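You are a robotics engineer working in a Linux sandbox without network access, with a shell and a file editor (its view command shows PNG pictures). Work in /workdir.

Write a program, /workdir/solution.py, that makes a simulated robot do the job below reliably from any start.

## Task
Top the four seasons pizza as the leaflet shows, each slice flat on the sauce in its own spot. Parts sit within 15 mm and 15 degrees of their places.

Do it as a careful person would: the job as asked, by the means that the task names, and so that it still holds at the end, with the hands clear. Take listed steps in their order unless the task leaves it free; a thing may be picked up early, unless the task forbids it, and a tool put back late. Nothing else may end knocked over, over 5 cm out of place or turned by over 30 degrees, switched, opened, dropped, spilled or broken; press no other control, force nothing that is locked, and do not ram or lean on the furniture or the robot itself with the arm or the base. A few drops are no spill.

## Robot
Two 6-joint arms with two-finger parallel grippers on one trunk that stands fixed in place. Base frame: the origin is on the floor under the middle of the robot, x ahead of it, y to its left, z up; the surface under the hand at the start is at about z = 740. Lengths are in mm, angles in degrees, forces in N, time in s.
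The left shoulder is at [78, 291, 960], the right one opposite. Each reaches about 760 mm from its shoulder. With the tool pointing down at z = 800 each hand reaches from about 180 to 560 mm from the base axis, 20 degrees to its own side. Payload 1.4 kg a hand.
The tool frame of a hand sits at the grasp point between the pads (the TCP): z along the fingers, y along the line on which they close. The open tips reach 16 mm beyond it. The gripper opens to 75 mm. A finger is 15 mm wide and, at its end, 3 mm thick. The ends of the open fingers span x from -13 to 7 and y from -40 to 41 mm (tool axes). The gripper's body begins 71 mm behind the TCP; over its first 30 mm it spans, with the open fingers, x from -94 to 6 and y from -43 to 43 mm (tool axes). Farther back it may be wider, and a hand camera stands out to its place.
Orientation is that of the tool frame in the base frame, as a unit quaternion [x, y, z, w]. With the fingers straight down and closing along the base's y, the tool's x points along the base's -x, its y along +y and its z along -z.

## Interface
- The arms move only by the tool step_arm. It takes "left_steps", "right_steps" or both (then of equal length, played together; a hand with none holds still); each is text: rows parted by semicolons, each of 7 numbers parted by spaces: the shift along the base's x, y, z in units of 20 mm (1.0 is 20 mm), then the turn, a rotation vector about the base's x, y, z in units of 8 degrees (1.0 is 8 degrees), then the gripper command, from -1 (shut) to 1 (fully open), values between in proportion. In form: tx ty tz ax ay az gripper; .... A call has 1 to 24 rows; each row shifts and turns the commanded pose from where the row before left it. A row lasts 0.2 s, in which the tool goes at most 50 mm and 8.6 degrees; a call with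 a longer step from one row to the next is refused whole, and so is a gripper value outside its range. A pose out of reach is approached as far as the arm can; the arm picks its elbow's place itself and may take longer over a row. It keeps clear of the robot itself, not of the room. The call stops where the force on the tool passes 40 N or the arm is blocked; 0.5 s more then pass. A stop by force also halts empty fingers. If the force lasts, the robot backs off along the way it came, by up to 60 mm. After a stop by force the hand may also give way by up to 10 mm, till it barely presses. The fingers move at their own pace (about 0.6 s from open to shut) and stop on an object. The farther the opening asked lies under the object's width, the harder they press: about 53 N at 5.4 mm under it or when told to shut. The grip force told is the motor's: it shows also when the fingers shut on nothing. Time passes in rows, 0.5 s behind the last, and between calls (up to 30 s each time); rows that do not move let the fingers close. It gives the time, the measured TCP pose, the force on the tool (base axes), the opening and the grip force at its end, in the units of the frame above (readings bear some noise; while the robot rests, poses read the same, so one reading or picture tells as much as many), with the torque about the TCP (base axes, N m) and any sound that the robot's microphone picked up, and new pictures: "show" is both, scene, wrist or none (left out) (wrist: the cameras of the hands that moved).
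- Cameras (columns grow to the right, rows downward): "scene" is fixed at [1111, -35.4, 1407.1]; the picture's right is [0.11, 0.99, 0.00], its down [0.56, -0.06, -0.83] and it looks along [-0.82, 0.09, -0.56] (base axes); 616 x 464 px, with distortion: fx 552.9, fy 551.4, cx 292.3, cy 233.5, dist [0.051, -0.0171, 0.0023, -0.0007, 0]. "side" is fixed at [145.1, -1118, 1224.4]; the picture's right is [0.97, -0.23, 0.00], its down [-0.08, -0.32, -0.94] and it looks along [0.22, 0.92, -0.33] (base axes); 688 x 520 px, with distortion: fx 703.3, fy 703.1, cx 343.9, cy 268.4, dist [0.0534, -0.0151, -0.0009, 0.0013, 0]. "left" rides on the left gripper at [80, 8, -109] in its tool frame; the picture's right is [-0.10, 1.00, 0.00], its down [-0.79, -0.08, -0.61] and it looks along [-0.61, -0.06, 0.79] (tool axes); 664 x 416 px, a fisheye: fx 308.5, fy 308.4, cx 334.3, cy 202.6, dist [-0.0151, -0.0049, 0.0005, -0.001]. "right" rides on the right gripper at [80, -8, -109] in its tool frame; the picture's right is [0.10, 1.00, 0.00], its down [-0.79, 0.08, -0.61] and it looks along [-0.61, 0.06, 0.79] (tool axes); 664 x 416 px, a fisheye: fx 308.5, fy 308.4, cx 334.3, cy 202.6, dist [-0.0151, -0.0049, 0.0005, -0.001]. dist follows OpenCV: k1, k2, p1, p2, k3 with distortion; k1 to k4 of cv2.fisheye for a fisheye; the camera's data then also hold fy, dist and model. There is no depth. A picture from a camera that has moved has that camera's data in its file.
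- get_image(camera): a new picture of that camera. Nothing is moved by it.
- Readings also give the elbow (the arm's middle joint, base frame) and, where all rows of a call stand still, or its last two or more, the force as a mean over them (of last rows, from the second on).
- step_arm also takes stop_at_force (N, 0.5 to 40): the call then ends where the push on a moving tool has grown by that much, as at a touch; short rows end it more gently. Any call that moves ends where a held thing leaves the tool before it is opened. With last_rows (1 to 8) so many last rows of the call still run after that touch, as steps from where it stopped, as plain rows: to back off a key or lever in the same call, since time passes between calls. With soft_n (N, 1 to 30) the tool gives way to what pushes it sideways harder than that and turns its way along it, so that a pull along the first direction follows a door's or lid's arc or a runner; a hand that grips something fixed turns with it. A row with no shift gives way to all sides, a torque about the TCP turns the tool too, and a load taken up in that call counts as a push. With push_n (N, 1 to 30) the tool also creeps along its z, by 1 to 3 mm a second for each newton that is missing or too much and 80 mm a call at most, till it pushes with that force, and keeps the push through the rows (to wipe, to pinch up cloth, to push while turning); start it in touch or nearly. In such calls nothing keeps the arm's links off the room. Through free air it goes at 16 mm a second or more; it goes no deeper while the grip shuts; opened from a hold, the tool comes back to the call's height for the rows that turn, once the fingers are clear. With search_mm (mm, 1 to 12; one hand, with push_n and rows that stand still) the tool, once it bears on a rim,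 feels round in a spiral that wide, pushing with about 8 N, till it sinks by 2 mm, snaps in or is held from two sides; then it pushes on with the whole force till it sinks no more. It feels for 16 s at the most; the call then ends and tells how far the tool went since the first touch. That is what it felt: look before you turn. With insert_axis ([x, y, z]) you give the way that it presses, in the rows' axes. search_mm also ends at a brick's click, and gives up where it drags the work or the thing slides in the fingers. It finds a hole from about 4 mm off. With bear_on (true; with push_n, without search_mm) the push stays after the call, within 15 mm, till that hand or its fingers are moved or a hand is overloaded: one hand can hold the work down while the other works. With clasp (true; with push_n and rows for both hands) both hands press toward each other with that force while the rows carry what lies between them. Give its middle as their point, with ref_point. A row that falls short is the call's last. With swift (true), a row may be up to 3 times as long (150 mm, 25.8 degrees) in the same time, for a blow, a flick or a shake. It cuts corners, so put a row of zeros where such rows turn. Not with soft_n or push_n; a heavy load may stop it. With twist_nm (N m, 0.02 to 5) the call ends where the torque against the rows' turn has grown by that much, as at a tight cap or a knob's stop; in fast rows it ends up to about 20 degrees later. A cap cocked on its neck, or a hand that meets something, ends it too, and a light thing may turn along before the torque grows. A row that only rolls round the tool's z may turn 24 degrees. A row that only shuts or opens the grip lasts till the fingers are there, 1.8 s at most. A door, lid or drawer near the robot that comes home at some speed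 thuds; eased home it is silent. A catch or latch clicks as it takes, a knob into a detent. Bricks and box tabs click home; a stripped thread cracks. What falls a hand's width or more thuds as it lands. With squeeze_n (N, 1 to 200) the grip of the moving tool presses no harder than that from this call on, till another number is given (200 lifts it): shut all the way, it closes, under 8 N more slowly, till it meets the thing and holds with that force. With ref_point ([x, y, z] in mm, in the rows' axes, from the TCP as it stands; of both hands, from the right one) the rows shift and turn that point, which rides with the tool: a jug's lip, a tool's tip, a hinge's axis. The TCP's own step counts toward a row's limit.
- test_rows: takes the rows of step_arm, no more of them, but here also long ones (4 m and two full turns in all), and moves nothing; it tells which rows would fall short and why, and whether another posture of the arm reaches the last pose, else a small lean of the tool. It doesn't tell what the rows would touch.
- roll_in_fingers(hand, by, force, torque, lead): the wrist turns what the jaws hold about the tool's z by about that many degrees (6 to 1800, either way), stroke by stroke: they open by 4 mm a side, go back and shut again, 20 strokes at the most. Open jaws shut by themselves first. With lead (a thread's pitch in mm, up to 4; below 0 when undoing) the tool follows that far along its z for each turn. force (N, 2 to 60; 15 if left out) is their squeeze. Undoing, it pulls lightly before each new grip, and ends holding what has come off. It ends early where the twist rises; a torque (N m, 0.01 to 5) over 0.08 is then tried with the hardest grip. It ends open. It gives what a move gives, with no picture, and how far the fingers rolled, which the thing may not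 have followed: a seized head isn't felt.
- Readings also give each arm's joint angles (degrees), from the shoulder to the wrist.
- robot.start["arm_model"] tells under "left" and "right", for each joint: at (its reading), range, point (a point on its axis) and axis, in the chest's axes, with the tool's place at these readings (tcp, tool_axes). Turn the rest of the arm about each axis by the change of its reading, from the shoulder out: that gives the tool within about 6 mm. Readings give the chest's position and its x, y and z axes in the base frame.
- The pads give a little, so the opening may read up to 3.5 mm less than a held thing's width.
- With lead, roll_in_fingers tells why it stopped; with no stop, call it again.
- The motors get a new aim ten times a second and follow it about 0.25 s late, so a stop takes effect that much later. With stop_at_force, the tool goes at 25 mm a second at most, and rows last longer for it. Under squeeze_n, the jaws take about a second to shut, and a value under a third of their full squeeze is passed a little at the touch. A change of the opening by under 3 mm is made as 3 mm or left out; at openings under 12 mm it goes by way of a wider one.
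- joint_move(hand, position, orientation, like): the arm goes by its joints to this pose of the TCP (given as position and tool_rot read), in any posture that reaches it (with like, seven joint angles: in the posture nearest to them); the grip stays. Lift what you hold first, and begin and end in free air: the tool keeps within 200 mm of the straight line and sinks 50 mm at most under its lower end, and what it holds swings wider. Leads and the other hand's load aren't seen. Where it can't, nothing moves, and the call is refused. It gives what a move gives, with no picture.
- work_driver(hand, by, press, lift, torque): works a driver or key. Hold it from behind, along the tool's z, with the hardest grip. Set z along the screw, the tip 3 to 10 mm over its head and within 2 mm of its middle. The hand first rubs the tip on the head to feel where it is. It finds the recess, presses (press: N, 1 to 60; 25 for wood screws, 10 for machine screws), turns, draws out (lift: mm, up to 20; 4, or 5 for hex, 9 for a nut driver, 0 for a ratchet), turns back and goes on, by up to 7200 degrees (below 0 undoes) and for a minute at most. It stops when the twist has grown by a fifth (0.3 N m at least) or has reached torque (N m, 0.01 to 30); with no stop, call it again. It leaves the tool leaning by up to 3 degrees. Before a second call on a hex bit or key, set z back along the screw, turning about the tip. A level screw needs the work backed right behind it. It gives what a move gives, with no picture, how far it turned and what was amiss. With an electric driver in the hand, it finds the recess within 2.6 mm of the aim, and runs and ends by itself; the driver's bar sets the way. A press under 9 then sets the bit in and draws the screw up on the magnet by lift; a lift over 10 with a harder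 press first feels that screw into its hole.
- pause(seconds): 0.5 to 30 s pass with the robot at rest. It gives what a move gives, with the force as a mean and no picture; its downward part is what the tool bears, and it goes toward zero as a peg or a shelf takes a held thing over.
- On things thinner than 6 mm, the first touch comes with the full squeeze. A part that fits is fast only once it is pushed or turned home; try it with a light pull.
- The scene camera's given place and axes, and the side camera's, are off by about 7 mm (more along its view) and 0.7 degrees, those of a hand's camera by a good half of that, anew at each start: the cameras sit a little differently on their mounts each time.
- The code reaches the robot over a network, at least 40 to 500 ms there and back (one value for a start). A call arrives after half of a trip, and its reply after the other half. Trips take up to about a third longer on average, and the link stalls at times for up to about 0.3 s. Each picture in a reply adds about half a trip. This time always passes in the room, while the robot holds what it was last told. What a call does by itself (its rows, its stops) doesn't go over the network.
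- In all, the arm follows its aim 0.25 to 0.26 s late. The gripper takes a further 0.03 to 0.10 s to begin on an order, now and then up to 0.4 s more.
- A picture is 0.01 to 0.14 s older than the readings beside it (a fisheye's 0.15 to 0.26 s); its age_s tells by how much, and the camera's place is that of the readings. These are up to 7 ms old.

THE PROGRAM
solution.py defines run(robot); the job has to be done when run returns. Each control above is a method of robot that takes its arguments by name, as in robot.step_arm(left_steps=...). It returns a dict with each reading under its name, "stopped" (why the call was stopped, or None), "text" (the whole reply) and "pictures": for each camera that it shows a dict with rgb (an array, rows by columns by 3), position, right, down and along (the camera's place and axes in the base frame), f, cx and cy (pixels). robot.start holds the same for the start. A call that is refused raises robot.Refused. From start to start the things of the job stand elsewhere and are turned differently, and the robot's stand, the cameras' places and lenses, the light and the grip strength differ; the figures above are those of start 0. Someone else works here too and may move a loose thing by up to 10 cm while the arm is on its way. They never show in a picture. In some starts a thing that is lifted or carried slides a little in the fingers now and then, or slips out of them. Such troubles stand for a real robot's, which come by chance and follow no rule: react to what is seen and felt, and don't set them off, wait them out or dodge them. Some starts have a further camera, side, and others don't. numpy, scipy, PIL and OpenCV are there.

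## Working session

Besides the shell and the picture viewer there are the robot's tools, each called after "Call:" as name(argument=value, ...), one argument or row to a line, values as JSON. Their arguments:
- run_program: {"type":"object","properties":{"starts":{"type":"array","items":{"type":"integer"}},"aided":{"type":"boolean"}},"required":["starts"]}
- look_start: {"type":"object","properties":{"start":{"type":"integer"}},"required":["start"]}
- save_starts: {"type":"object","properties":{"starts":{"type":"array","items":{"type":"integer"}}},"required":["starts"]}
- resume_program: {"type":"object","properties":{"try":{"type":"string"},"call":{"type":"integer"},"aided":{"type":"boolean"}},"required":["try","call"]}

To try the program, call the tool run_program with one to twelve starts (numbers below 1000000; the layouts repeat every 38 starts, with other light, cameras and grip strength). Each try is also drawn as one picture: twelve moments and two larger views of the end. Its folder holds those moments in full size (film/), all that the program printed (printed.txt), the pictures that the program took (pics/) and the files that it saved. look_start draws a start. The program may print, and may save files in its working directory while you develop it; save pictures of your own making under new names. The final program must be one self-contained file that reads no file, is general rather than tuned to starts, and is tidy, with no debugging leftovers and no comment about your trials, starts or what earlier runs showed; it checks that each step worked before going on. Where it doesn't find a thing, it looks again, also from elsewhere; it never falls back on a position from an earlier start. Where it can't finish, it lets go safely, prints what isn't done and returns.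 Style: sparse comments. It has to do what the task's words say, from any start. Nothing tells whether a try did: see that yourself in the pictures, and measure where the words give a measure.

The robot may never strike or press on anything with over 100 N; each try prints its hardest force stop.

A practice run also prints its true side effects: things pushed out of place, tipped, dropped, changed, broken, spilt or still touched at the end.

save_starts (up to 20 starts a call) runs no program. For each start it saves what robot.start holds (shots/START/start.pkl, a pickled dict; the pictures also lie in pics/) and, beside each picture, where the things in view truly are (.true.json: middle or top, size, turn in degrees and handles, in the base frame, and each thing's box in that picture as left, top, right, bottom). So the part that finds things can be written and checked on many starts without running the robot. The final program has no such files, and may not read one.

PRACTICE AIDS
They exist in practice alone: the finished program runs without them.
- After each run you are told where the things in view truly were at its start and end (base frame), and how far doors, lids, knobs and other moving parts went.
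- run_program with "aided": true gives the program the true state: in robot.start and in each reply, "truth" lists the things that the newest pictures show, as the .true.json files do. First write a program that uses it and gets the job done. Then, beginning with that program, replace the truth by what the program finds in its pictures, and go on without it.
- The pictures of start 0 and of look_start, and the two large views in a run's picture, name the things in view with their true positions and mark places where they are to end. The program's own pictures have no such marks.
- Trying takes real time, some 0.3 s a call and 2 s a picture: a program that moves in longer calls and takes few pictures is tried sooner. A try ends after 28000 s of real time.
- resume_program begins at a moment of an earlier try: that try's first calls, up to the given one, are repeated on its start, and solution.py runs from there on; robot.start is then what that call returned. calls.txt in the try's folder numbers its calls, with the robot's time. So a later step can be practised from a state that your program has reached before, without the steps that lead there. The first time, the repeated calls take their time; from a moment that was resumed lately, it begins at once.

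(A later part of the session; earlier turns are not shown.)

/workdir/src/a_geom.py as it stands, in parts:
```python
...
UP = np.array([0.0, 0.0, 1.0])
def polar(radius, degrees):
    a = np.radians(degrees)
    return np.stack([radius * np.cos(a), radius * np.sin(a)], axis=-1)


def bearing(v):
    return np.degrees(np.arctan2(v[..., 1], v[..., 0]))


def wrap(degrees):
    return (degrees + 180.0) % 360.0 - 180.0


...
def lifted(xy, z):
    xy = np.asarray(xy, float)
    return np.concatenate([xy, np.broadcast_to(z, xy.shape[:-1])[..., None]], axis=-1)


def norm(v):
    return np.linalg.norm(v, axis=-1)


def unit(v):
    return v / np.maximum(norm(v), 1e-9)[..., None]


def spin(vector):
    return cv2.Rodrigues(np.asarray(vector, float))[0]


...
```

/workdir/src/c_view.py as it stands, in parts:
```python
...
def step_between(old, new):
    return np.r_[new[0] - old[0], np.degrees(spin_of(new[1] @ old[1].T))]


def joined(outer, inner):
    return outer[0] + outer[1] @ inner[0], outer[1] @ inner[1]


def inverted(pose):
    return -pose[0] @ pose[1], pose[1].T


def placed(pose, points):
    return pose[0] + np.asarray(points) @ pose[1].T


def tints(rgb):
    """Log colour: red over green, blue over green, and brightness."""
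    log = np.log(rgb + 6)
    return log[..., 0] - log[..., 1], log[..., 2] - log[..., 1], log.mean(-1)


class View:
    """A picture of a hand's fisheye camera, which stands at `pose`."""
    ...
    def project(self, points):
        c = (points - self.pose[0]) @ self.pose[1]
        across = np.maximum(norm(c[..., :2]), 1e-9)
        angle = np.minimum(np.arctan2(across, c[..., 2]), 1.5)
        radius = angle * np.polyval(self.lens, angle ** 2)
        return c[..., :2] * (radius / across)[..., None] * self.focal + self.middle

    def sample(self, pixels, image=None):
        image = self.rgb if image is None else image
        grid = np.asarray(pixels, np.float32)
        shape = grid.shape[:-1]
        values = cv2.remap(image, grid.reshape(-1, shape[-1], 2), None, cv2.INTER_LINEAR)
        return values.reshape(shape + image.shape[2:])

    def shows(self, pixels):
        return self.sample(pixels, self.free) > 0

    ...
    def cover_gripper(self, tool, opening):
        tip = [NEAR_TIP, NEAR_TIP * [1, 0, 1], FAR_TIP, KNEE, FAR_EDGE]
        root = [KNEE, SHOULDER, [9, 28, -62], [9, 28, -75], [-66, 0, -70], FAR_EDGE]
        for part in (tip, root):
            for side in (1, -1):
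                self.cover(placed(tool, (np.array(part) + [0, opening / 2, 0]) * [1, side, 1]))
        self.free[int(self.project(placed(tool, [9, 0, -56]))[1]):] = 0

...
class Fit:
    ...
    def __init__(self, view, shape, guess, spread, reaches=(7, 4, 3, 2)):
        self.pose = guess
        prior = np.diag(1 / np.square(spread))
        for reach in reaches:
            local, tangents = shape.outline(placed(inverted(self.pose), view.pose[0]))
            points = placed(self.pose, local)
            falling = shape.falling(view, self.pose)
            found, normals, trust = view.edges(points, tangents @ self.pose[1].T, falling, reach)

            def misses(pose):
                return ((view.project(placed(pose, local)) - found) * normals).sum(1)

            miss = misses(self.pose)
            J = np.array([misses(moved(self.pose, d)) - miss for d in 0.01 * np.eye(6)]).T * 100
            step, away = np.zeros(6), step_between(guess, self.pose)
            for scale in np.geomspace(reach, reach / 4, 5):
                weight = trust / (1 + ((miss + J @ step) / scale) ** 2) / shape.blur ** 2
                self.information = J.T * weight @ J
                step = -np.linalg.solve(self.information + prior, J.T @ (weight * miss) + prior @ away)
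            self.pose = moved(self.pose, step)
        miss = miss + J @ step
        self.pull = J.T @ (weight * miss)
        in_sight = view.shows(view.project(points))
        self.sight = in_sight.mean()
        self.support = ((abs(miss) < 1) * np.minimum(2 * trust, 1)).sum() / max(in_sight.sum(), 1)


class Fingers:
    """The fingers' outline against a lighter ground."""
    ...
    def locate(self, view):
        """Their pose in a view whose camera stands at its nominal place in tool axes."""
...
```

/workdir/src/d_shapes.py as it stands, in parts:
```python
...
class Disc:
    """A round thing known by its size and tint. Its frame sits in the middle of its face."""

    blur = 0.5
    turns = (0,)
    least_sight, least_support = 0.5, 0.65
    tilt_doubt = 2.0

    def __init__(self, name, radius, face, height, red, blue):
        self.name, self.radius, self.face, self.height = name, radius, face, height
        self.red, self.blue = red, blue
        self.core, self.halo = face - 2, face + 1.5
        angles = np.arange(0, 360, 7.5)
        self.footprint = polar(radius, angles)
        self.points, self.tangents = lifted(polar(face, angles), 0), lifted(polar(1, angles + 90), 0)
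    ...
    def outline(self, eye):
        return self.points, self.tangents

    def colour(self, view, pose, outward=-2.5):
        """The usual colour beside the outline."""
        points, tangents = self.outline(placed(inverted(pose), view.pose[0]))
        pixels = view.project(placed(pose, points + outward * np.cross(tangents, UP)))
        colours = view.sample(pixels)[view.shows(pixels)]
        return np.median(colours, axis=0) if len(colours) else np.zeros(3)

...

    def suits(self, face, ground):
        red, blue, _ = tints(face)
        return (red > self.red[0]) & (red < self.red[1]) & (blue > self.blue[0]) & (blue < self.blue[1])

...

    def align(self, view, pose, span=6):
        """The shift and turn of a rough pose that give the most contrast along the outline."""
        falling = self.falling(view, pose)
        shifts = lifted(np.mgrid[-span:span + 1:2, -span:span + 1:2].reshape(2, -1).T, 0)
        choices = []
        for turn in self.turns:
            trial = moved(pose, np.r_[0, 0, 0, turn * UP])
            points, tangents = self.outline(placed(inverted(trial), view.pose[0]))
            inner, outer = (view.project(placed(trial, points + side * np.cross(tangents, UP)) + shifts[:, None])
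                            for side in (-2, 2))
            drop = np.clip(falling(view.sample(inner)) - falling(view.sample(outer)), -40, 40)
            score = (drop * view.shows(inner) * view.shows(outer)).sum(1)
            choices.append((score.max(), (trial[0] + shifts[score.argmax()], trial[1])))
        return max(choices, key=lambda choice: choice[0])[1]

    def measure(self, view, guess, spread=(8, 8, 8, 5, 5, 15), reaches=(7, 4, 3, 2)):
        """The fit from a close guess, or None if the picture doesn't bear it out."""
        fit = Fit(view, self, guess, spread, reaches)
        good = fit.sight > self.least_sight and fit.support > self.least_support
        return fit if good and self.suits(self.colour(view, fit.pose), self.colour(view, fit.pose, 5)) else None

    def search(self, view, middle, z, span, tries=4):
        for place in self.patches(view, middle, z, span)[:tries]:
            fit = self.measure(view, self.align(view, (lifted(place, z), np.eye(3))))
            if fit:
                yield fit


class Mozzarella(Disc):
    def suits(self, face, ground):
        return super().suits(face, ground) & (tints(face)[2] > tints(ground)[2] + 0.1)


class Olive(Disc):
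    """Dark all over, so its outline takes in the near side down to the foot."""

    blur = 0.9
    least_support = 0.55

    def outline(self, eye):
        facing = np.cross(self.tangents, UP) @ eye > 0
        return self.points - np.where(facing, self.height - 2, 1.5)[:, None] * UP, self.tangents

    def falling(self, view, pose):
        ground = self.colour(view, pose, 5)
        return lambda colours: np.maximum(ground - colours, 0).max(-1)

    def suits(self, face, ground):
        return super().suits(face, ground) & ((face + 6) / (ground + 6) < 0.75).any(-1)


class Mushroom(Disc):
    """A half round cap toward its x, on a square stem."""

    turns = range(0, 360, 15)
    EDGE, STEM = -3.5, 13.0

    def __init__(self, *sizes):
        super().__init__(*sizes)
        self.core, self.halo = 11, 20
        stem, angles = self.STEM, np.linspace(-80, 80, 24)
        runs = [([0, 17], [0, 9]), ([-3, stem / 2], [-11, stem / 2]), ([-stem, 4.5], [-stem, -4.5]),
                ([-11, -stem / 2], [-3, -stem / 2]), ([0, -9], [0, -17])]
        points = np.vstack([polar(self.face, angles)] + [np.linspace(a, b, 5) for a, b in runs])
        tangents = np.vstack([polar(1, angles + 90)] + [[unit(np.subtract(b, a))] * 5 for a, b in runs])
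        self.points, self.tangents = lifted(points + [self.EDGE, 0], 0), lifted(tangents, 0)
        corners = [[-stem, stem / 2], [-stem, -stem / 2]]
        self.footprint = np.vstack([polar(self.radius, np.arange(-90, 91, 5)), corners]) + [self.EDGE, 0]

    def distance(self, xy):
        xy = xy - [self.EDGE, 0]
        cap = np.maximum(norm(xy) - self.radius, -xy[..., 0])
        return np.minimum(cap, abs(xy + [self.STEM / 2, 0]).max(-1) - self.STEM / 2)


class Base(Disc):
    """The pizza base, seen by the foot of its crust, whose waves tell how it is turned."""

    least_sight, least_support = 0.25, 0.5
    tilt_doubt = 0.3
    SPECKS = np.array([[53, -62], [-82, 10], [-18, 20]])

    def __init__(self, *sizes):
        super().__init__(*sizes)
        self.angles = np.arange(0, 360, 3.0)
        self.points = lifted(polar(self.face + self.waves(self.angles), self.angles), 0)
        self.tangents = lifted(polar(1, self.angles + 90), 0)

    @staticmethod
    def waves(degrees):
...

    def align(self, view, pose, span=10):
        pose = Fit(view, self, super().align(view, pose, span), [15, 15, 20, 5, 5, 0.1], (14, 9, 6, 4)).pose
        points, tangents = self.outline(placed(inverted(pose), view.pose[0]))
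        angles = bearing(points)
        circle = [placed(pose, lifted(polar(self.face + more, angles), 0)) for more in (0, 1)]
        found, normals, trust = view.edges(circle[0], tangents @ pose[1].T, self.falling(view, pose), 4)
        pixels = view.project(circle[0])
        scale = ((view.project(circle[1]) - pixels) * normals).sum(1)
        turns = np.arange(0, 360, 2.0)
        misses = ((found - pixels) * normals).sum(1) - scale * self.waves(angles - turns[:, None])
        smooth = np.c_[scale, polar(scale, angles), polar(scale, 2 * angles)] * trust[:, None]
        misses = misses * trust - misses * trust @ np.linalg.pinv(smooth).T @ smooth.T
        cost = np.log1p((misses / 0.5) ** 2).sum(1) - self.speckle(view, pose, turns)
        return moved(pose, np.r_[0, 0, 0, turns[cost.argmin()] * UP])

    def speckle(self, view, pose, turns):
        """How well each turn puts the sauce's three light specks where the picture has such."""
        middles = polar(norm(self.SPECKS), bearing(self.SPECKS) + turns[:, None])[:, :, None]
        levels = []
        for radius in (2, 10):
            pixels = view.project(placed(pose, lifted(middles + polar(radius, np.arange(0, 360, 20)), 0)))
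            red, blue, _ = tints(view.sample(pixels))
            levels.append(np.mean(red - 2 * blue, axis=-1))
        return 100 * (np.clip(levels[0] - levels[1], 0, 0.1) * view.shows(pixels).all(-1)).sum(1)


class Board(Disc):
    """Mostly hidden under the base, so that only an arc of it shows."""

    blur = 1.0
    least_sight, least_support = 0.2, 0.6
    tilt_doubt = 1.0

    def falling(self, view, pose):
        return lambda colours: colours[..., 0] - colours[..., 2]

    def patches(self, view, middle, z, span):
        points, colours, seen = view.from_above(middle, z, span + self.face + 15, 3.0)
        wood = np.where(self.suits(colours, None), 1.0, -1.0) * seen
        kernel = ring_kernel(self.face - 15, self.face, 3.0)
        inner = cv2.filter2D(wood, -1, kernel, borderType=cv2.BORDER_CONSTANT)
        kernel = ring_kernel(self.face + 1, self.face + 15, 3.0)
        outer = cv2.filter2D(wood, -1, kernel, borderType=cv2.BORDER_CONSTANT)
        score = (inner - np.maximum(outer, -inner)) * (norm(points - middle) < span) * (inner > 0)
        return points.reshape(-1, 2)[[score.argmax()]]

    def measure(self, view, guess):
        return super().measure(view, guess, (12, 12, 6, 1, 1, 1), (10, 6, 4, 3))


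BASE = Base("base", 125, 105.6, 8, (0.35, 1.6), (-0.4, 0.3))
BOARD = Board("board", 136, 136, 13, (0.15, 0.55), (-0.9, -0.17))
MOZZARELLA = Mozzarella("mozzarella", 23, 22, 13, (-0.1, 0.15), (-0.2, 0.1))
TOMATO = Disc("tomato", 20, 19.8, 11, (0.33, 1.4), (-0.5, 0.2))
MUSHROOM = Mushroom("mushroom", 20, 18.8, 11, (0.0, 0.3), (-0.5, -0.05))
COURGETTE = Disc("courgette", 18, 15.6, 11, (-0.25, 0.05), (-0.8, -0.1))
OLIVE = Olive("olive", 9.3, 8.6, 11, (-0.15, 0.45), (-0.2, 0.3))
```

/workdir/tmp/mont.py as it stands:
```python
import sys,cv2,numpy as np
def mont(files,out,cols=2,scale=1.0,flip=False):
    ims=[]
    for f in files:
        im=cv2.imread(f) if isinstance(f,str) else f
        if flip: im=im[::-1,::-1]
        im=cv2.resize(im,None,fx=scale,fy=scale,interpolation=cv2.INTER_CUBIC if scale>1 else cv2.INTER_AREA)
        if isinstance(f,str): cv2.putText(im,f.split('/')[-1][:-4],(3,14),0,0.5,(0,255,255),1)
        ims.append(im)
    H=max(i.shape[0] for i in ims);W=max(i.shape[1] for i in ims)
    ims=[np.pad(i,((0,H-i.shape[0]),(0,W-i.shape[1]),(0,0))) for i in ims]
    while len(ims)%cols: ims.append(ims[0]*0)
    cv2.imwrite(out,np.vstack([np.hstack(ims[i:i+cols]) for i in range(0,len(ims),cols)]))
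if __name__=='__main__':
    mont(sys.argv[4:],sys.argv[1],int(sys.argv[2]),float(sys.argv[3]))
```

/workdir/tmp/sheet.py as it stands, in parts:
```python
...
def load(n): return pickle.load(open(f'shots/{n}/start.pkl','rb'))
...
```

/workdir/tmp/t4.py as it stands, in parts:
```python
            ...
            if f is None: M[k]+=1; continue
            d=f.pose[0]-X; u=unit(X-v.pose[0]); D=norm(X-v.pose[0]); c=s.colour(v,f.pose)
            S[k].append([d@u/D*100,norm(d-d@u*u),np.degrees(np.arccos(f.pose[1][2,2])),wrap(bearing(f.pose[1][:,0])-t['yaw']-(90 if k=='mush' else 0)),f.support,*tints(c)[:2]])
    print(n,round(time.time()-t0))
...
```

```bash
cd /workdir; sed -i 's/"mozzarella", 23, 22,/"mozzarella", 23, 22.4,/; s/"tomato", 20, 19.8,/"tomato", 20, 19.1,/; s/"mushroom", 20, 18.8,/"mushroom", 20, 18.4,/; s/"courgette", 18, 15.6,/"courgette", 18, 15.5,/; s/"olive", 9.3, 8.6,/"olive", 9.3, 8.8,/' src/d_shapes.py
cat > tmp/t5.py <<'E'
import sys,pickle,time; sys.path.insert(0,'tmp')
from mont import mont
exec(''.join(open(f'src/{f}.py').read() for f in('a_geom','b_arm','c_view','d_shapes')))
np.set_printoptions(linewidth=200,suppress=True,precision=2)
P=pickle.load(open('tmp/poses.pkl','rb')); ims=[]
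for n in(0,5,14):
    L=pickle.load(open(f'runs/006_start{n}/log.pkl','rb'))
    t=[t for t in L[0]['truth'] if t['name'][:4]=='pizz'][0]; X=lifted(t['centre'][:2],761); s=BASE; true=(X,spin(UP*np.radians(t['yaw'])))
    for (i,h),pose in P[n].items():
        v=View(L[i]['pictures'][h],pose[:2]); pic=L[i]['pictures'][h]
        R=Rotation.from_quat(L[i][h+'_tool_rot']).as_matrix(); cam=(pic['position'],Rotation.from_matrix(np.array([pic['right'],pic['down'],pic['along']]).T).as_matrix()); nom=joined(inverted((np.array(L[i][h+'_position']),R)),cam)
        f=Fingers(L[i][h+'_width']).locate(View(pic,nom)); v.cover_gripper(joined(v.pose,joined(inverted(nom),f.pose)),L[i][h+'_width'])
        pts=s.outline(placed(inverted(true),v.pose[0]))[0]; vis=v.shows(v.project(placed(true,pts))).sum()/120
        if vis<.6: continue
        f=next(s.search(v,X[:2]+[4,-3],761,50),None); g=s.measure(v,true)
        sp=s.speckle(v,true,np.arange(0,360,2.))
        print(n,i,round(vis,2),round(norm(X-v.pose[0])),f and step_between(true,f.pose),g and step_between(true,g.pose),sp[0].round(1),sp[4:-4].max().round(1))
        if len(ims)<6 and i%2:
            G=np.stack(np.meshgrid(*[np.arange(-115,115,.5)]*2,indexing='ij'),-1); im=v.sample(v.project(placed(true,lifted(G,0)))); im=np.ascontiguousarray(np.clip((im-cv2.GaussianBlur(im,(0,0),20))*6+128,0,255).astype('u1')[...,::-1])
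            for p in s.SPECKS: cv2.circle(im,tuple(int(x) for x in (p[::-1]+115)*2),24,(0,0,0))
            ims.append(im)
mont(ims,'tmp/a.png',3)
E
rm -f tmp/a.png; python3 tmp/t5.py
```

```text
0 0 0.92 369 [-0.02  0.12 -1.06 -0.14 -0.35 -1.98] [-0.03  0.11 -1.1  -0.15 -0.31  0.01] 26.2 13.2
0 9 0.65 406 [ 0.52  0.5  -0.87 -0.22 -0.38  0.07] [ 0.53  0.52 -0.85 -0.22 -0.37 -0.  ] 10.9 10.0
0 17 0.82 209 [ 0.25  0.58 -0.45  0.   -0.21 -0.01] [ 0.25  0.58 -0.45  0.01 -0.21 -0.02] 18.1 14.5
0 20 0.62 184 [-0.58  0.48 -0.61 -0.22 -0.43 -0.06] [-0.54  0.51 -0.61 -0.24 -0.42 -0.  ] 29.8 16.4
0 22 0.67 203 [-0.09  0.53 -0.52 -0.01 -0.    0.  ] [-0.1   0.53 -0.53 -0.   -0.01 -0.  ] 20.0 12.7
0 23 0.69 235 [ 0.05 -0.44 -0.92 -0.19 -0.24  0.  ] [ 0.06 -0.45 -0.93 -0.19 -0.24  0.  ] 20.0 16.1
0 25 0.67 524 [-0.39  1.24 -1.51 -0.4  -0.29 -1.97] [-0.3   0.97 -1.67 -0.42 -0.26 -0.  ] 11.7 11.3
0 0 0.92 407 [-1.08 -1.85  0.68 -0.16 -0.04 -2.  ] [-1.03 -1.9   0.61 -0.09  0.01 -0.01] 24.1 14.1
0 26 0.65 419 [ 0.86 -1.26  1.21  0.08 -0.04  2.  ] [ 0.85 -1.71  1.11  0.27  0.01 -0.01] 17.1 20.2
0 39 0.76 213 [-0.12 -0.2   0.32 -0.14 -0.09  0.02] [-0.11 -0.2   0.32 -0.14 -0.08  0.02] 25.0 16.1
0 40 0.63 185 [-0.28 -0.97  0.32  0.02 -0.11  0.03] [-0.27 -1.03  0.32  0.04 -0.11  0.  ] 17.2 13.0
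0 41 0.64 190 [-0.18 -0.32 -0.04 -0.05 -0.11  2.04] [-0.2  -0.09 -0.02 -0.3  -0.08  0.  ] 10.0 10.0
0 42 0.68 186 [-0.1  -0.3   0.09 -0.32 -0.04 -2.04] [-0.24 -0.49 -0.02 -0.13 -0.13  0.  ] 10.6 15.1
0 43 0.66 183 [-0.07  0.1   0.06 -0.17 -0.05  0.01] [-0.08  0.1   0.05 -0.17 -0.05 -0.01] 27.9 14.1
0 45 0.87 274 [ 0.14 -0.37  0.42 -0.28 -0.21  0.01] [ 0.14 -0.37  0.41 -0.27 -0.21  0.  ] 19.7 16.0
0 46 0.66 207 [-0.2  -0.45  0.19 -0.09 -0.11 -2.  ] [-0.34 -0.27  0.16 -0.18 -0.2  -0.  ] 5.5 16.3
0 47 0.81 212 [-0.33  0.11 -0.34 -0.14 -0.05  0.01] [-0.32  0.11 -0.34 -0.14 -0.05  0.01] 25.4 15.3
0 48 0.64 588 [ 0.05 -1.81  0.35  0.36 -0.24 -3.95] [ 0.13 -1.35  0.02  0.42 -0.3  -0.01] 18.7 10.8
5 0 0.63 417 [ 0.13  0.04 -1.11 -0.26 -0.05  1.  ] [ 0.17  0.03 -1.08 -0.25  0.01  0.  ] 13.6 10.2
5 10 0.62 466 [ 1.07  3.95  1.4  -0.98  0.25  1.17] [ 1.2   3.68  1.24 -1.1   0.32 -0.01] 4.9 6.4
5 16 0.73 249 [ 0.8   0.41 -0.34 -0.13 -0.24 -1.  ] [ 0.89  0.47 -0.27 -0.16 -0.1  -0.01] 18.6 14.1
5 18 0.69 198 [ 1.2   0.26 -0.88 -0.11  0.1  -1.01] [ 1.23  0.31 -0.97 -0.17  0.13 -0.01] 26.8 13.6
5 19 0.92 237 [ 1.02 -0.02 -0.38 -0.19  0.12 -1.  ] [ 1.01  0.01 -0.27 -0.16  0.13 -0.02] 20.2 14.3
5 20 0.72 194 [ 0.06  0.61 -0.66 -0.28  0.05 -2.98] [-0.15  0.48 -0.64 -0.2  -0.02 -0.01] 16.5 15.7
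5 21 0.78 230 [ 0.79  0.42 -0.2  -0.07  0.3  -1.  ] [ 0.79  0.39 -0.26 -0.1   0.34 -0.02] 22.7 12.1
5 22 0.71 210 [ 0.77 -0.27 -0.39  0.05  0.4  -0.96] [ 0.83 -0.21 -0.42 -0.    0.44  0.  ] 20.0 11.8
5 23 0.77 196 [ 0.45  0.79 -0.64 -0.17  0.28 -1.01] [ 0.42  0.78 -0.63 -0.16  0.27 -0.02] 28.1 13.4
5 24 0.75 202 [ 0.5   0.52 -0.44 -0.15  0.28  1.02] [ 0.38  0.59 -0.48 -0.23  0.18  0.01] 26.6 12.5
5 25 0.62 653 [ 0.35  2.3   0.13 -1.1   0.42 -0.68] [ 0.26  2.72  0.2  -1.21  0.45 -0.01] 9.2 7.9
5 0 0.86 438 [-0.75 -0.44  0.49  0.06 -0.37  1.  ] [-0.71 -0.45  0.48  0.04 -0.36 -0.  ] 12.9 9.7
5 39 0.79 231 [-0.59 -0.02 -0.45  0.25 -0.2  -0.98] [-0.6   0.02 -0.4   0.22 -0.21 -0.02] 19.0 17.4
5 43 0.72 257 [ 1.97  2.11  0.52 -0.66  0.19 -1.  ] [ 1.95  1.82  0.48 -0.38  0.17 -0.  ] 10.4 15.1
5 45 0.9 270 [ 0.18  0.23  0.45 -0.09 -0.23 -0.98] [ 0.15  0.25  0.47 -0.13 -0.23  0.  ] 21.5 11.3
5 46 0.76 204 [-0.17 -0.7  -0.58  0.29 -0.13 -1.04] [-0.18 -0.69 -0.55  0.27 -0.15  0.01] 22.1 14.9
14 0 0.63 446 [-0.95 -1.05 -0.49 -0.27 -0.54 -0.96] [-0.94 -1.05 -0.46 -0.28 -0.5   0.  ] 17.2 9.8
14 10 0.67 398 [-0.05  0.7   0.15 -0.36 -0.4  -0.94] [-0.09  0.92  0.2  -0.4  -0.43 -0.01] 11.8 8.5
14 16 0.71 246 [-0.18  0.11 -0.34 -0.03 -0.26  1.02] [-0.07  0.16 -0.38 -0.09 -0.24 -0.  ] 18.9 14.7
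14 18 0.78 218 [-0.15 -0.17  0.06 -0.05 -0.22 -0.98] [-0.16 -0.15  0.11 -0.04 -0.23  0.02] 20.0 15.9
14 21 0.63 190 [-0.34  0.74 -0.42 -0.17 -0.33 -1.04] [-0.27  0.89 -0.39 -0.32 -0.33 -0.01] 28.1 15.9
14 22 0.68 186 [-0.05 -0.02 -0.21  0.01 -0.22  1.05] [-0.15  0.11 -0.14 -0.08 -0.23 -0.02] 18.4 11.5
14 23 0.72 209 [-0.16  0.25 -0.03 -0.11 -0.27  1.  ] [-0.23  0.28  0.04 -0.13 -0.31 -0.  ] 18.1 14.6
14 24 0.61 230 [-1.01  0.9  -0.3  -0.47 -0.72  2.88] [-0.28  0.49 -0.35 -0.14 -0.32  0.  ] 19.1 11.9
14 35 0.64 426 [ 1.2  -1.64 -3.03 -0.31 -0.65 64.9 ] [ 1.14 -1.08 -3.05 -0.06 -0.66 -0.01] 13.2 10.8
14 39 0.67 223 [ 0.98 -1.63 -2.06  0.17  0.01 -1.02] [ 0.97 -1.63 -2.11  0.22 -0.03  0.02] 20.0 15.3
14 40 0.82 209 [ 1.   -0.7  -1.7   0.11 -0.39 -1.04] [ 0.93 -0.7  -1.63  0.02 -0.46 -0.01] 21.3 14.6
14 41 0.84 233 [ 1.6  -1.31 -2.3   0.01 -0.25 -1.01] [ 1.57 -1.33 -2.43  0.09 -0.25  0.03] 19.6 18.1
14 42 0.82 196 [ 1.99 -2.56 -2.88  0.01 -0.32 -1.02] [ 2.   -2.61 -2.85 -0.02 -0.31 -0.  ] 15.0 13.6
14 43 0.78 250 [ 1.48 -0.64 -1.72 -0.01 -0.51 -0.94] [ 1.49 -0.67 -1.75 -0.   -0.46  0.01] 10.7 14.0
14 44 0.82 192 [ 0.99 -1.55 -2.58  0.09 -0.32 -1.09] [ 0.99 -1.61 -2.61  0.14 -0.33 -0.07] 24.9 15.0
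14 45 0.75 212 [ 0.88 -1.01 -2.18 -0.08 -0.35 -1.02] [ 0.93 -1.02 -2.19 -0.08 -0.34 -0.  ] 14.3 15.3
14 46 0.82 237 [ 1.12 -0.46 -1.61  0.11 -0.39 -0.95] [ 1.15 -0.44 -1.55  0.06 -0.39  0.01] 22.2 12.1
14 47 0.62 203 [ 1.15 -0.24 -3.32 -0.45 -0.39 -0.89] [ 1.38 -0.04 -3.34 -0.53 -0.31 -0.  ] 18.8 13.5
14 48 0.62 684 [ 0.51 -3.49 -4.06 -0.16 -0.41 -5.02] [-0.04 -4.28 -4.06 -0.02 -0.67 -0.  ] 4.1 4.3
```

View /workdir/tmp/a.png

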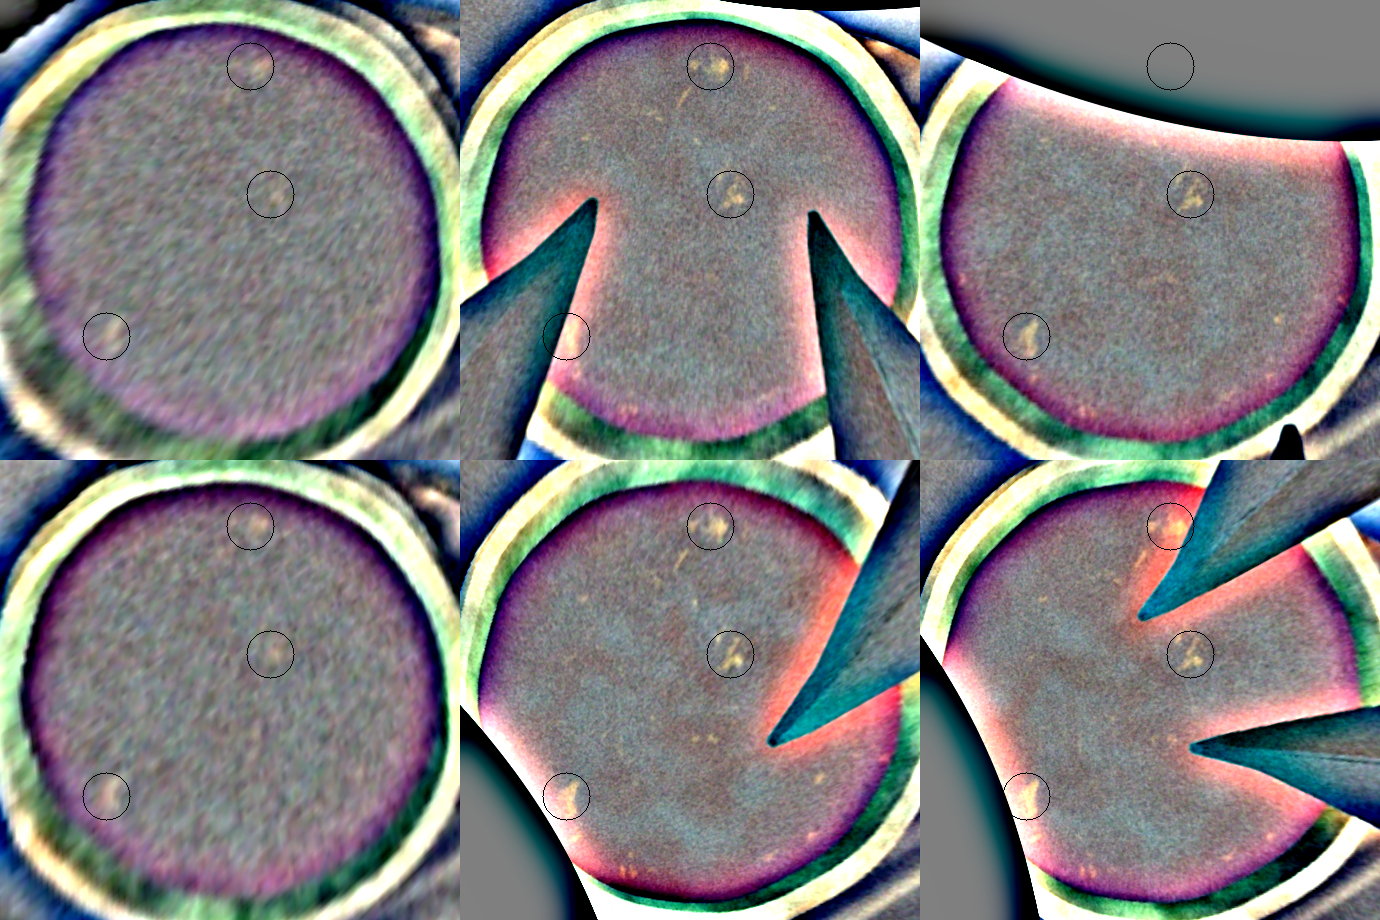

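```bash
cd /workdir; python3 - <<'E'
s=open('/workdir/src/d_shapes.py').read()
s=s.replace('''        self.tangents = lifted(polar(1, self.angles + 90), 0)

    @static''','''        self.tangents = unit(np.roll(self.points, -1, 0) - np.roll(self.points, 1, 0))

    @static''')
s=s.replace("cost = np.log1p((misses / 0.5) ** 2).sum(1) - self.speckle(view, pose, turns)","cost = np.log1p((misses / 0.5) ** 2).sum(1); self.dbg=cost,pose")
s=s.replace("[[53, -62], [-82, 10], [-18, 20]]","[[52, -58], [-83, 12], [-17, 22]]")
s=s.replace('''            red, blue, _ = tints(view.sample(pixels))
            levels.append(np.mean(red - 2 * blue, axis=-1))''','''            levels.append(np.mean(np.log(np.maximum(view.sample(pixels) @ [1, 1, -.7],1)), axis=-1))''')
open('/workdir/src/d_shapes.py','w').write(s)
s=open('/workdir/tmp/t5.py').read()
a=s.index("        sp=s.speckle"); b=s.index("        if len(ims)<6")
s=s[:a]+'''        cost,pp=s.dbg; tu=np.arange(0,360,2.); sp=s.speckle(v,pp,tu); e=abs(wrap(tu+bearing(pp[1][:,0])-t['yaw']))
        print(n,i,round(vis,2),round(norm(X-v.pose[0])),step_between(true,f.pose)[5].round(1),'gap',(cost[e>15].min()-cost[e<5].min()).round(1),'min',cost.min().round(1),'speck',(sp[e<3].max()-sp[e>15].max()).round(1),end=' | ' if i%2 else '\\n')
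'''
s=s.replace('vis<.6','vis<.45')
open('/workdir/tmp/t5.py','w').write(s)
E
python3 tmp/t5.py
```

```text
0 0 0.92 369 -0.5 gap 4.7 min 12.5 speck 19.2
0 5 0.49 343 -0.4 gap 1.6 min 6.9 speck 16.6 | 0 9 0.64 406 0.6 gap 1.5 min 17.7 speck 3.9 | 0 16 0.46 203 -1.0 gap 3.2 min 15.5 speck -2.8
0 17 0.82 209 -0.2 gap 20.6 min 10.7 speck 11.3 | 0 18 0.45 187 -0.2 gap 5.7 min 12.8 speck 0.0
0 20 0.62 184 -0.6 gap 6.2 min 14.2 speck 20.0
0 21 0.58 179 -0.8 gap 7.0 min 15.7 speck 6.3 | 0 22 0.67 203 -0.3 gap 7.7 min 11.5 speck 7.3
0 23 0.69 235 -0.2 gap 8.1 min 7.7 speck 7.4 | 0 24 0.55 169 -0.3 gap 5.5 min 21.5 speck -10.0
0 25 0.68 524 0.5 gap 0.9 min 16.2 speck 13.3 | 0 0 0.92 407 -0.5 gap 5.9 min 9.1 speck 16.3
0 26 0.64 419 0.4 gap 1.7 min 7.2 speck 19.6
0 30 0.47 350 -2.5 gap 0.7 min 4.9 speck -7.1
0 39 0.76 213 -0.3 gap 13.0 min 6.3 speck 19.9 | 0 40 0.63 185 -0.0 gap 6.8 min 10.1 speck 3.0
0 41 0.64 190 -0.1 gap 11.7 min 9.8 speck 11.0 | 0 42 0.68 186 -0.6 gap 11.9 min 9.8 speck 10.8
0 43 0.66 183 -0.4 gap 11.7 min 11.2 speck 18.9 | 0 44 0.53 180 -0.6 gap 3.0 min 11.7 speck -7.0
0 45 0.87 274 -0.8 gap 14.5 min 7.2 speck 8.9 | 0 46 0.66 207 -0.4 gap 13.9 min 7.7 speck 11.8
0 47 0.81 212 -0.4 gap 21.5 min 11.3 speck 20.0 | 0 48 0.64 588 -1.4 gap 0.4 min 11.6 speck 12.4
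5 0 0.64 417 -0.2 gap 3.6 min 9.4 speck 8.1Traceback (most recent call last):
  File "/workdir/tmp/t5.py", line 17, in <module>
    print(n,i,round(vis,2),round(norm(X-v.pose[0])),step_between(true,f.pose)[5].round(1),'gap',(cost[e>15].min()-cost[e<5].min()).round(1),'min',cost.min().round(1),'speck',(sp[e<3].max()-sp[e>15].max()).round(1),end=' | ' if i%2 else '\n')
                                                                      ^^^^^^
AttributeError: 'NoneType' object has no attribute 'pose'
```

```bash
cd /workdir; python3 - <<'E'
s=open('/workdir/src/d_shapes.py').read()
a=s.index("    def speckle"); b=s.index("class Board")
s=s[:a].rstrip()+"\n\n\n"+s[b:]
s=s.replace("; self.dbg=cost,pose","").replace("    SPECKS = np.array([[52, -58], [-83, 12], [-17, 22]])\n","")
s=s.replace("def align(self, view, pose, span=6):","def align(self, view, pose, span=10):").replace("    turns = range(0, 360, 15)\n","    turns = range(0, 360, 15)\n    least_support = 0.75\n")
open('/workdir/src/d_shapes.py','w').write(s)
E
python3 tmp/t4.py | grep -v -e pizz -e roun
```

```text
0 4
  mozz 15 miss 0 mean [-0.32  0.9   1.08 84.01  0.97  0.03 -0.03] sd [0.54 0.29 0.72 0.03 0.03] min [ 0.92  0.01 -0.05] max [ 0.04 -0.01]
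  toma 21 miss 1 mean [   0.2     0.39    1.1  -100.77    0.99    0.71   -0.17] sd [ 0.82  0.16  0.87 51.97  0.02] min [ 0.96  0.46 -0.39] max [ 0.97 -0.05]
  mush 29 miss 0 mean [ 0.56  0.34  1.06 -0.61  1.    0.12 -0.16] sd [0.65 0.2  0.65 0.58 0.01] min [ 0.98  0.1  -0.19] max [ 0.14 -0.14]
  cour 23 miss 0 mean [ 0.55  0.56  1.6  84.02  0.99 -0.04 -0.31] sd [0.69 0.45 0.95 0.07 0.03] min [ 0.9  -0.05 -0.38] max [-0.03 -0.2 ]
  oliv 47 miss 1 mean [-1.    0.96  2.23 84.06  0.89  0.02  0.12] sd [1.1  0.57 1.42 0.39 0.1 ] min [ 0.62 -0.08  0.05] max [0.14 0.21]
5 5
  mozz 18 miss 0 mean [-0.37  0.48  1.32 88.01  0.96  0.01 -0.01] sd [1.09 0.25 1.2  0.12 0.05] min [ 0.85 -0.01 -0.03] max [0.03 0.  ]
  toma 19 miss 0 mean [ 0.32  0.57  1.06 10.02  0.99  0.66 -0.15] sd [  0.97   0.32   1.59 112.55   0.03] min [ 0.88  0.49 -0.4 ] max [ 0.96 -0.06]
  mush 32 miss 0 mean [ 0.66  0.75  1.74 -6.01  0.98  0.11 -0.15] sd [ 1.04  2.04  1.62 30.57  0.04] min [ 0.76  0.07 -0.17] max [ 0.13 -0.06]
  cour 28 miss 0 mean [ 0.02  0.42  1.52 88.01  0.99 -0.05 -0.28] sd [1.09 0.24 0.87 0.05 0.02] min [ 0.94 -0.06 -0.37] max [-0.03 -0.21]
  oliv 48 miss 0 mean [-0.54  0.73  2.68 87.98  0.84  0.01  0.13] sd [1.85 0.47 2.52 0.66 0.12] min [ 0.58 -0.13  0.08] max [0.12 0.21]
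14 4
  mozz 17 miss 0 mean [ 0.11  0.55  0.96 81.98  0.97  0.01 -0.01] sd [0.78 0.19 0.89 0.04 0.04] min [ 0.9   0.   -0.03] max [0.03 0.01]
  toma 14 miss 0 mean [ -0.03   0.55   0.67 -59.86   1.     0.78  -0.23] sd [ 0.46  0.25  0.65 78.8   0.  ] min [ 1.    0.58 -0.38] max [ 0.92 -0.09]
  mush 33 miss 0 mean [ 0.42  0.86  1.2  -2.61  0.99  0.11 -0.16] sd [ 0.81  2.32  0.88 14.12  0.04] min [ 0.76  0.07 -0.18] max [ 0.12 -0.09]
  cour 19 miss 0 mean [ 0.13  0.36  1.79 82.02  1.   -0.07 -0.27] sd [0.58 0.18 0.7  0.05 0.01] min [ 0.96 -0.08 -0.35] max [-0.05 -0.23]
  oliv 43 miss 1 mean [-0.57  0.7   2.36 81.9   0.87  0.01  0.15] sd [1.07 0.32 1.19 0.97 0.09] min [ 0.67 -0.09  0.11] max [0.08 0.25]
```

```bash
cd /workdir; python3 - <<'E'
s=open('/workdir/tmp/t4.py').read()
s=s.replace("            S[k].append(","""            if (k=='mush' and norm(d-d@u*u)>3) or (k=='oliv' and f.support<.66):
                im=np.ascontiguousarray(pic['rgb'][...,::-1]); uv=v.project(X); im=cv2.resize(cv2.getRectSubPix(im,(80,80),tuple(map(float,uv))),None,fx=3,fy=3,interpolation=cv2.INTER_CUBIC)
                for p in v.project(placed(f.pose,s.outline(placed(inverted(f.pose),v.pose[0]))[0])): cv2.circle(im,tuple(int(x) for x in (p-uv+40)*3),1,(0,255,0))
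                ims.append(im)
            S[k].append(""").replace("for n in(0,5,14):","ims=[]\nfor n in(0,5,14):")+"from mont import mont\nmont(ims[:12],'tmp/a.png',6)\n"
open('/workdir/tmp/t4b.py','w').write(s)
E
rm -f tmp/a.png; python3 tmp/t4b.py >/dev/null
```

```text
(no output)
```

View /workdir/tmp/a.png

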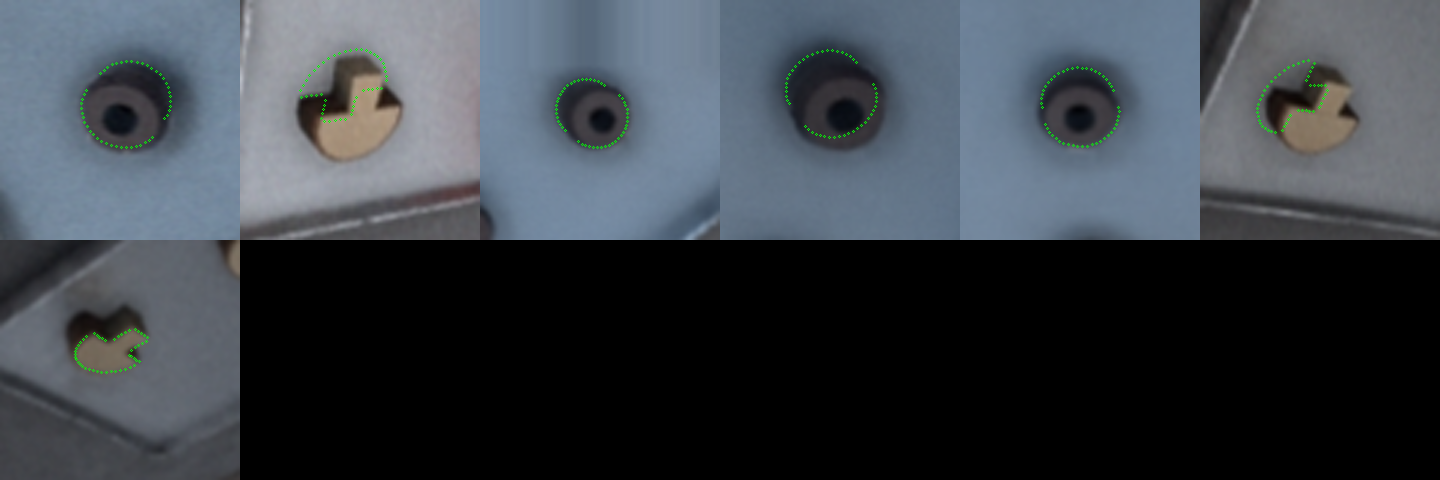

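```bash
cd /workdir; python3 - <<'E'
s=open('/workdir/src/d_shapes.py').read()
a=s.index("    def colour("); b=s.index("    def suits(")
s=s[:a]+'''    def colour(self, view, pose, scale):
        """The usual colour along the outline, drawn at this scale."""
        pixels = view.project(placed(pose, self.outline(eye_of(view, pose))[0] * [scale, scale, 1]))
        colours = view.sample(pixels)[view.shows(pixels)]
        return np.median(colours, axis=0) if len(colours) else np.zeros(3)

    def falling(self, view, pose):
        face = self.colour(view, pose, self.within)
        return lambda colours: -norm(colours - face)

    def looks_right(self, view, pose):
        return self.suits(self.colour(view, pose, self.within), self.colour(view, pose, self.beyond))

'''+s[b:]
s=s.replace("self.suits(self.colour(view, fit.pose), self.colour(view, fit.pose, 5))","self.looks_right(view, fit.pose)")
s=s.replace("    turns = (0,)\n","    turns = (0,)\n    within, beyond = 0.85, 1.5\n").replace("self.colour(view, pose, 5)","self.colour(view, pose, self.beyond)")
s=s.replace("    least_support = 0.75\n","    within, least_support = 0.3, 0.75\n").replace("    tilt_doubt = 0.3\n","    within, tilt_doubt = 0.97, 0.3\n").replace("    tilt_doubt = 1.0\n","    within, tilt_doubt = 0.97, 1.0\n").replace("    least_support = 0.55\n","    beyond, least_support = 1.7, 0.55\n")
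s=s.replace("placed(inverted(trial), view.pose[0])","eye_of(view, trial)").replace("placed(inverted(pose), view.pose[0])","eye_of(view, pose)")
open('/workdir/src/d_shapes.py','w').write(s)
s=open('/workdir/src/c_view.py').read()
s=s.replace("placed(inverted(self.pose), view.pose[0])","eye_of(view, self.pose)")
s=s.replace("def tints(rgb):",'''def eye_of(view, pose):
    return placed(inverted(pose), view.pose[0])


def tints(rgb):''')
open('/workdir/src/c_view.py','w').write(s)
E
sed -i 's/c=s.colour(v,f.pose)/c=s.colour(v,f.pose,s.within)/' tmp/t4.py; python3 tmp/t4.py | grep -v -e pizz | cut -c1-150
```

```text
0 4
  mozz 15 miss 0 mean [-0.27  0.89  1.02 84.01  0.97  0.03 -0.04] sd [0.58 0.29 0.73 0.01 0.03] min [ 0.92  0.02 -0.05] max [ 0.04 -0.02]
  toma 21 miss 1 mean [   0.19    0.39    1.09 -100.76    0.99    0.71   -0.17] sd [ 0.83  0.16  0.84 51.96  0.02] min [ 0.96  0.46 -0.41] max [ 0.98 
  mush 29 miss 0 mean [ 0.55  0.34  1.05 -0.62  1.    0.12 -0.17] sd [0.57 0.19 0.62 0.53 0.01] min [ 0.96  0.1  -0.19] max [ 0.13 -0.16]
  cour 23 miss 0 mean [ 0.5   0.57  1.6  83.99  1.   -0.04 -0.32] sd [0.73 0.44 0.97 0.08 0.01] min [ 0.96 -0.05 -0.41] max [-0.03 -0.19]
  oliv 47 miss 1 mean [-1.04  0.96  2.3  84.02  0.89 -0.02  0.13] sd [1.12 0.56 1.5  0.45 0.1 ] min [ 0.6  -0.09  0.09] max [0.12 0.19]
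  roun 9 miss 0 mean [  0.02   0.85   0.26 102.     0.95   0.27  -0.29] sd [0.7  0.52 0.17 0.   0.08] min [ 0.8   0.23 -0.33] max [ 0.29 -0.22]
5 5
  mozz 18 miss 0 mean [-0.25  0.48  1.26 88.    0.96  0.02 -0.02] sd [1.22 0.26 1.21 0.12 0.05] min [ 0.85  0.01 -0.03] max [ 0.02 -0.01]
  toma 19 miss 0 mean [ 0.31  0.57  1.07 10.03  0.99  0.66 -0.15] sd [  0.96   0.32   1.59 112.54   0.03] min [ 0.88  0.49 -0.4 ] max [ 0.96 -0.06]
  mush 32 miss 0 mean [ 0.54  0.38  1.43 -0.52  0.99  0.11 -0.16] sd [0.73 0.2  0.52 0.61 0.01] min [ 0.98  0.07 -0.17] max [ 0.13 -0.14]
  cour 28 miss 0 mean [ 0.    0.42  1.57 88.03  0.99 -0.05 -0.29] sd [1.1  0.24 0.9  0.07 0.01] min [ 0.96 -0.07 -0.39] max [-0.04 -0.21]
  oliv 48 miss 0 mean [-0.63  0.72  2.69 87.94  0.85 -0.03  0.14] sd [1.81 0.46 2.44 0.7  0.12] min [ 0.56 -0.15  0.09] max [0.08 0.2 ]
  roun 7 miss 0 mean [-0.89  2.34  0.45 97.    0.94  0.25 -0.27] sd [1.25 1.62 0.3  0.   0.07] min [ 0.81  0.23 -0.29] max [ 0.28 -0.24]
14 4
  mozz 17 miss 0 mean [ 0.14  0.55  0.95 81.99  0.97  0.02 -0.01] sd [0.8  0.2  0.9  0.03 0.03] min [ 0.92  0.   -0.03] max [0.03 0.  ]
  toma 14 miss 0 mean [ -0.07   0.55   0.67 -59.86   1.     0.79  -0.25] sd [ 0.47  0.25  0.65 78.82  0.01] min [ 1.    0.59 -0.39] max [ 0.93 -0.09]
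  mush 33 miss 0 mean [ 0.29  0.48  1.14 -0.13  0.99  0.11 -0.16] sd [0.65 0.86 0.69 0.54 0.01] min [ 0.96  0.08 -0.18] max [ 0.12 -0.13]
  cour 19 miss 0 mean [ 0.12  0.36  1.82 82.02  1.   -0.07 -0.28] sd [0.56 0.18 0.67 0.05 0.  ] min [ 0.98 -0.09 -0.37] max [-0.05 -0.23]
  oliv 43 miss 1 mean [-0.59  0.69  2.32 81.88  0.87 -0.04  0.16] sd [1.06 0.32 1.23 0.97 0.09] min [ 0.67 -0.1   0.12] max [0.03 0.21]
  roun 1 miss 0 mean [ 0.44  0.89  0.49 81.    0.9   0.25 -0.3 ] sd [0. 0. 0. 0. 0.] min [ 0.9   0.25 -0.3 ] max [ 0.25 -0.3 ]
```

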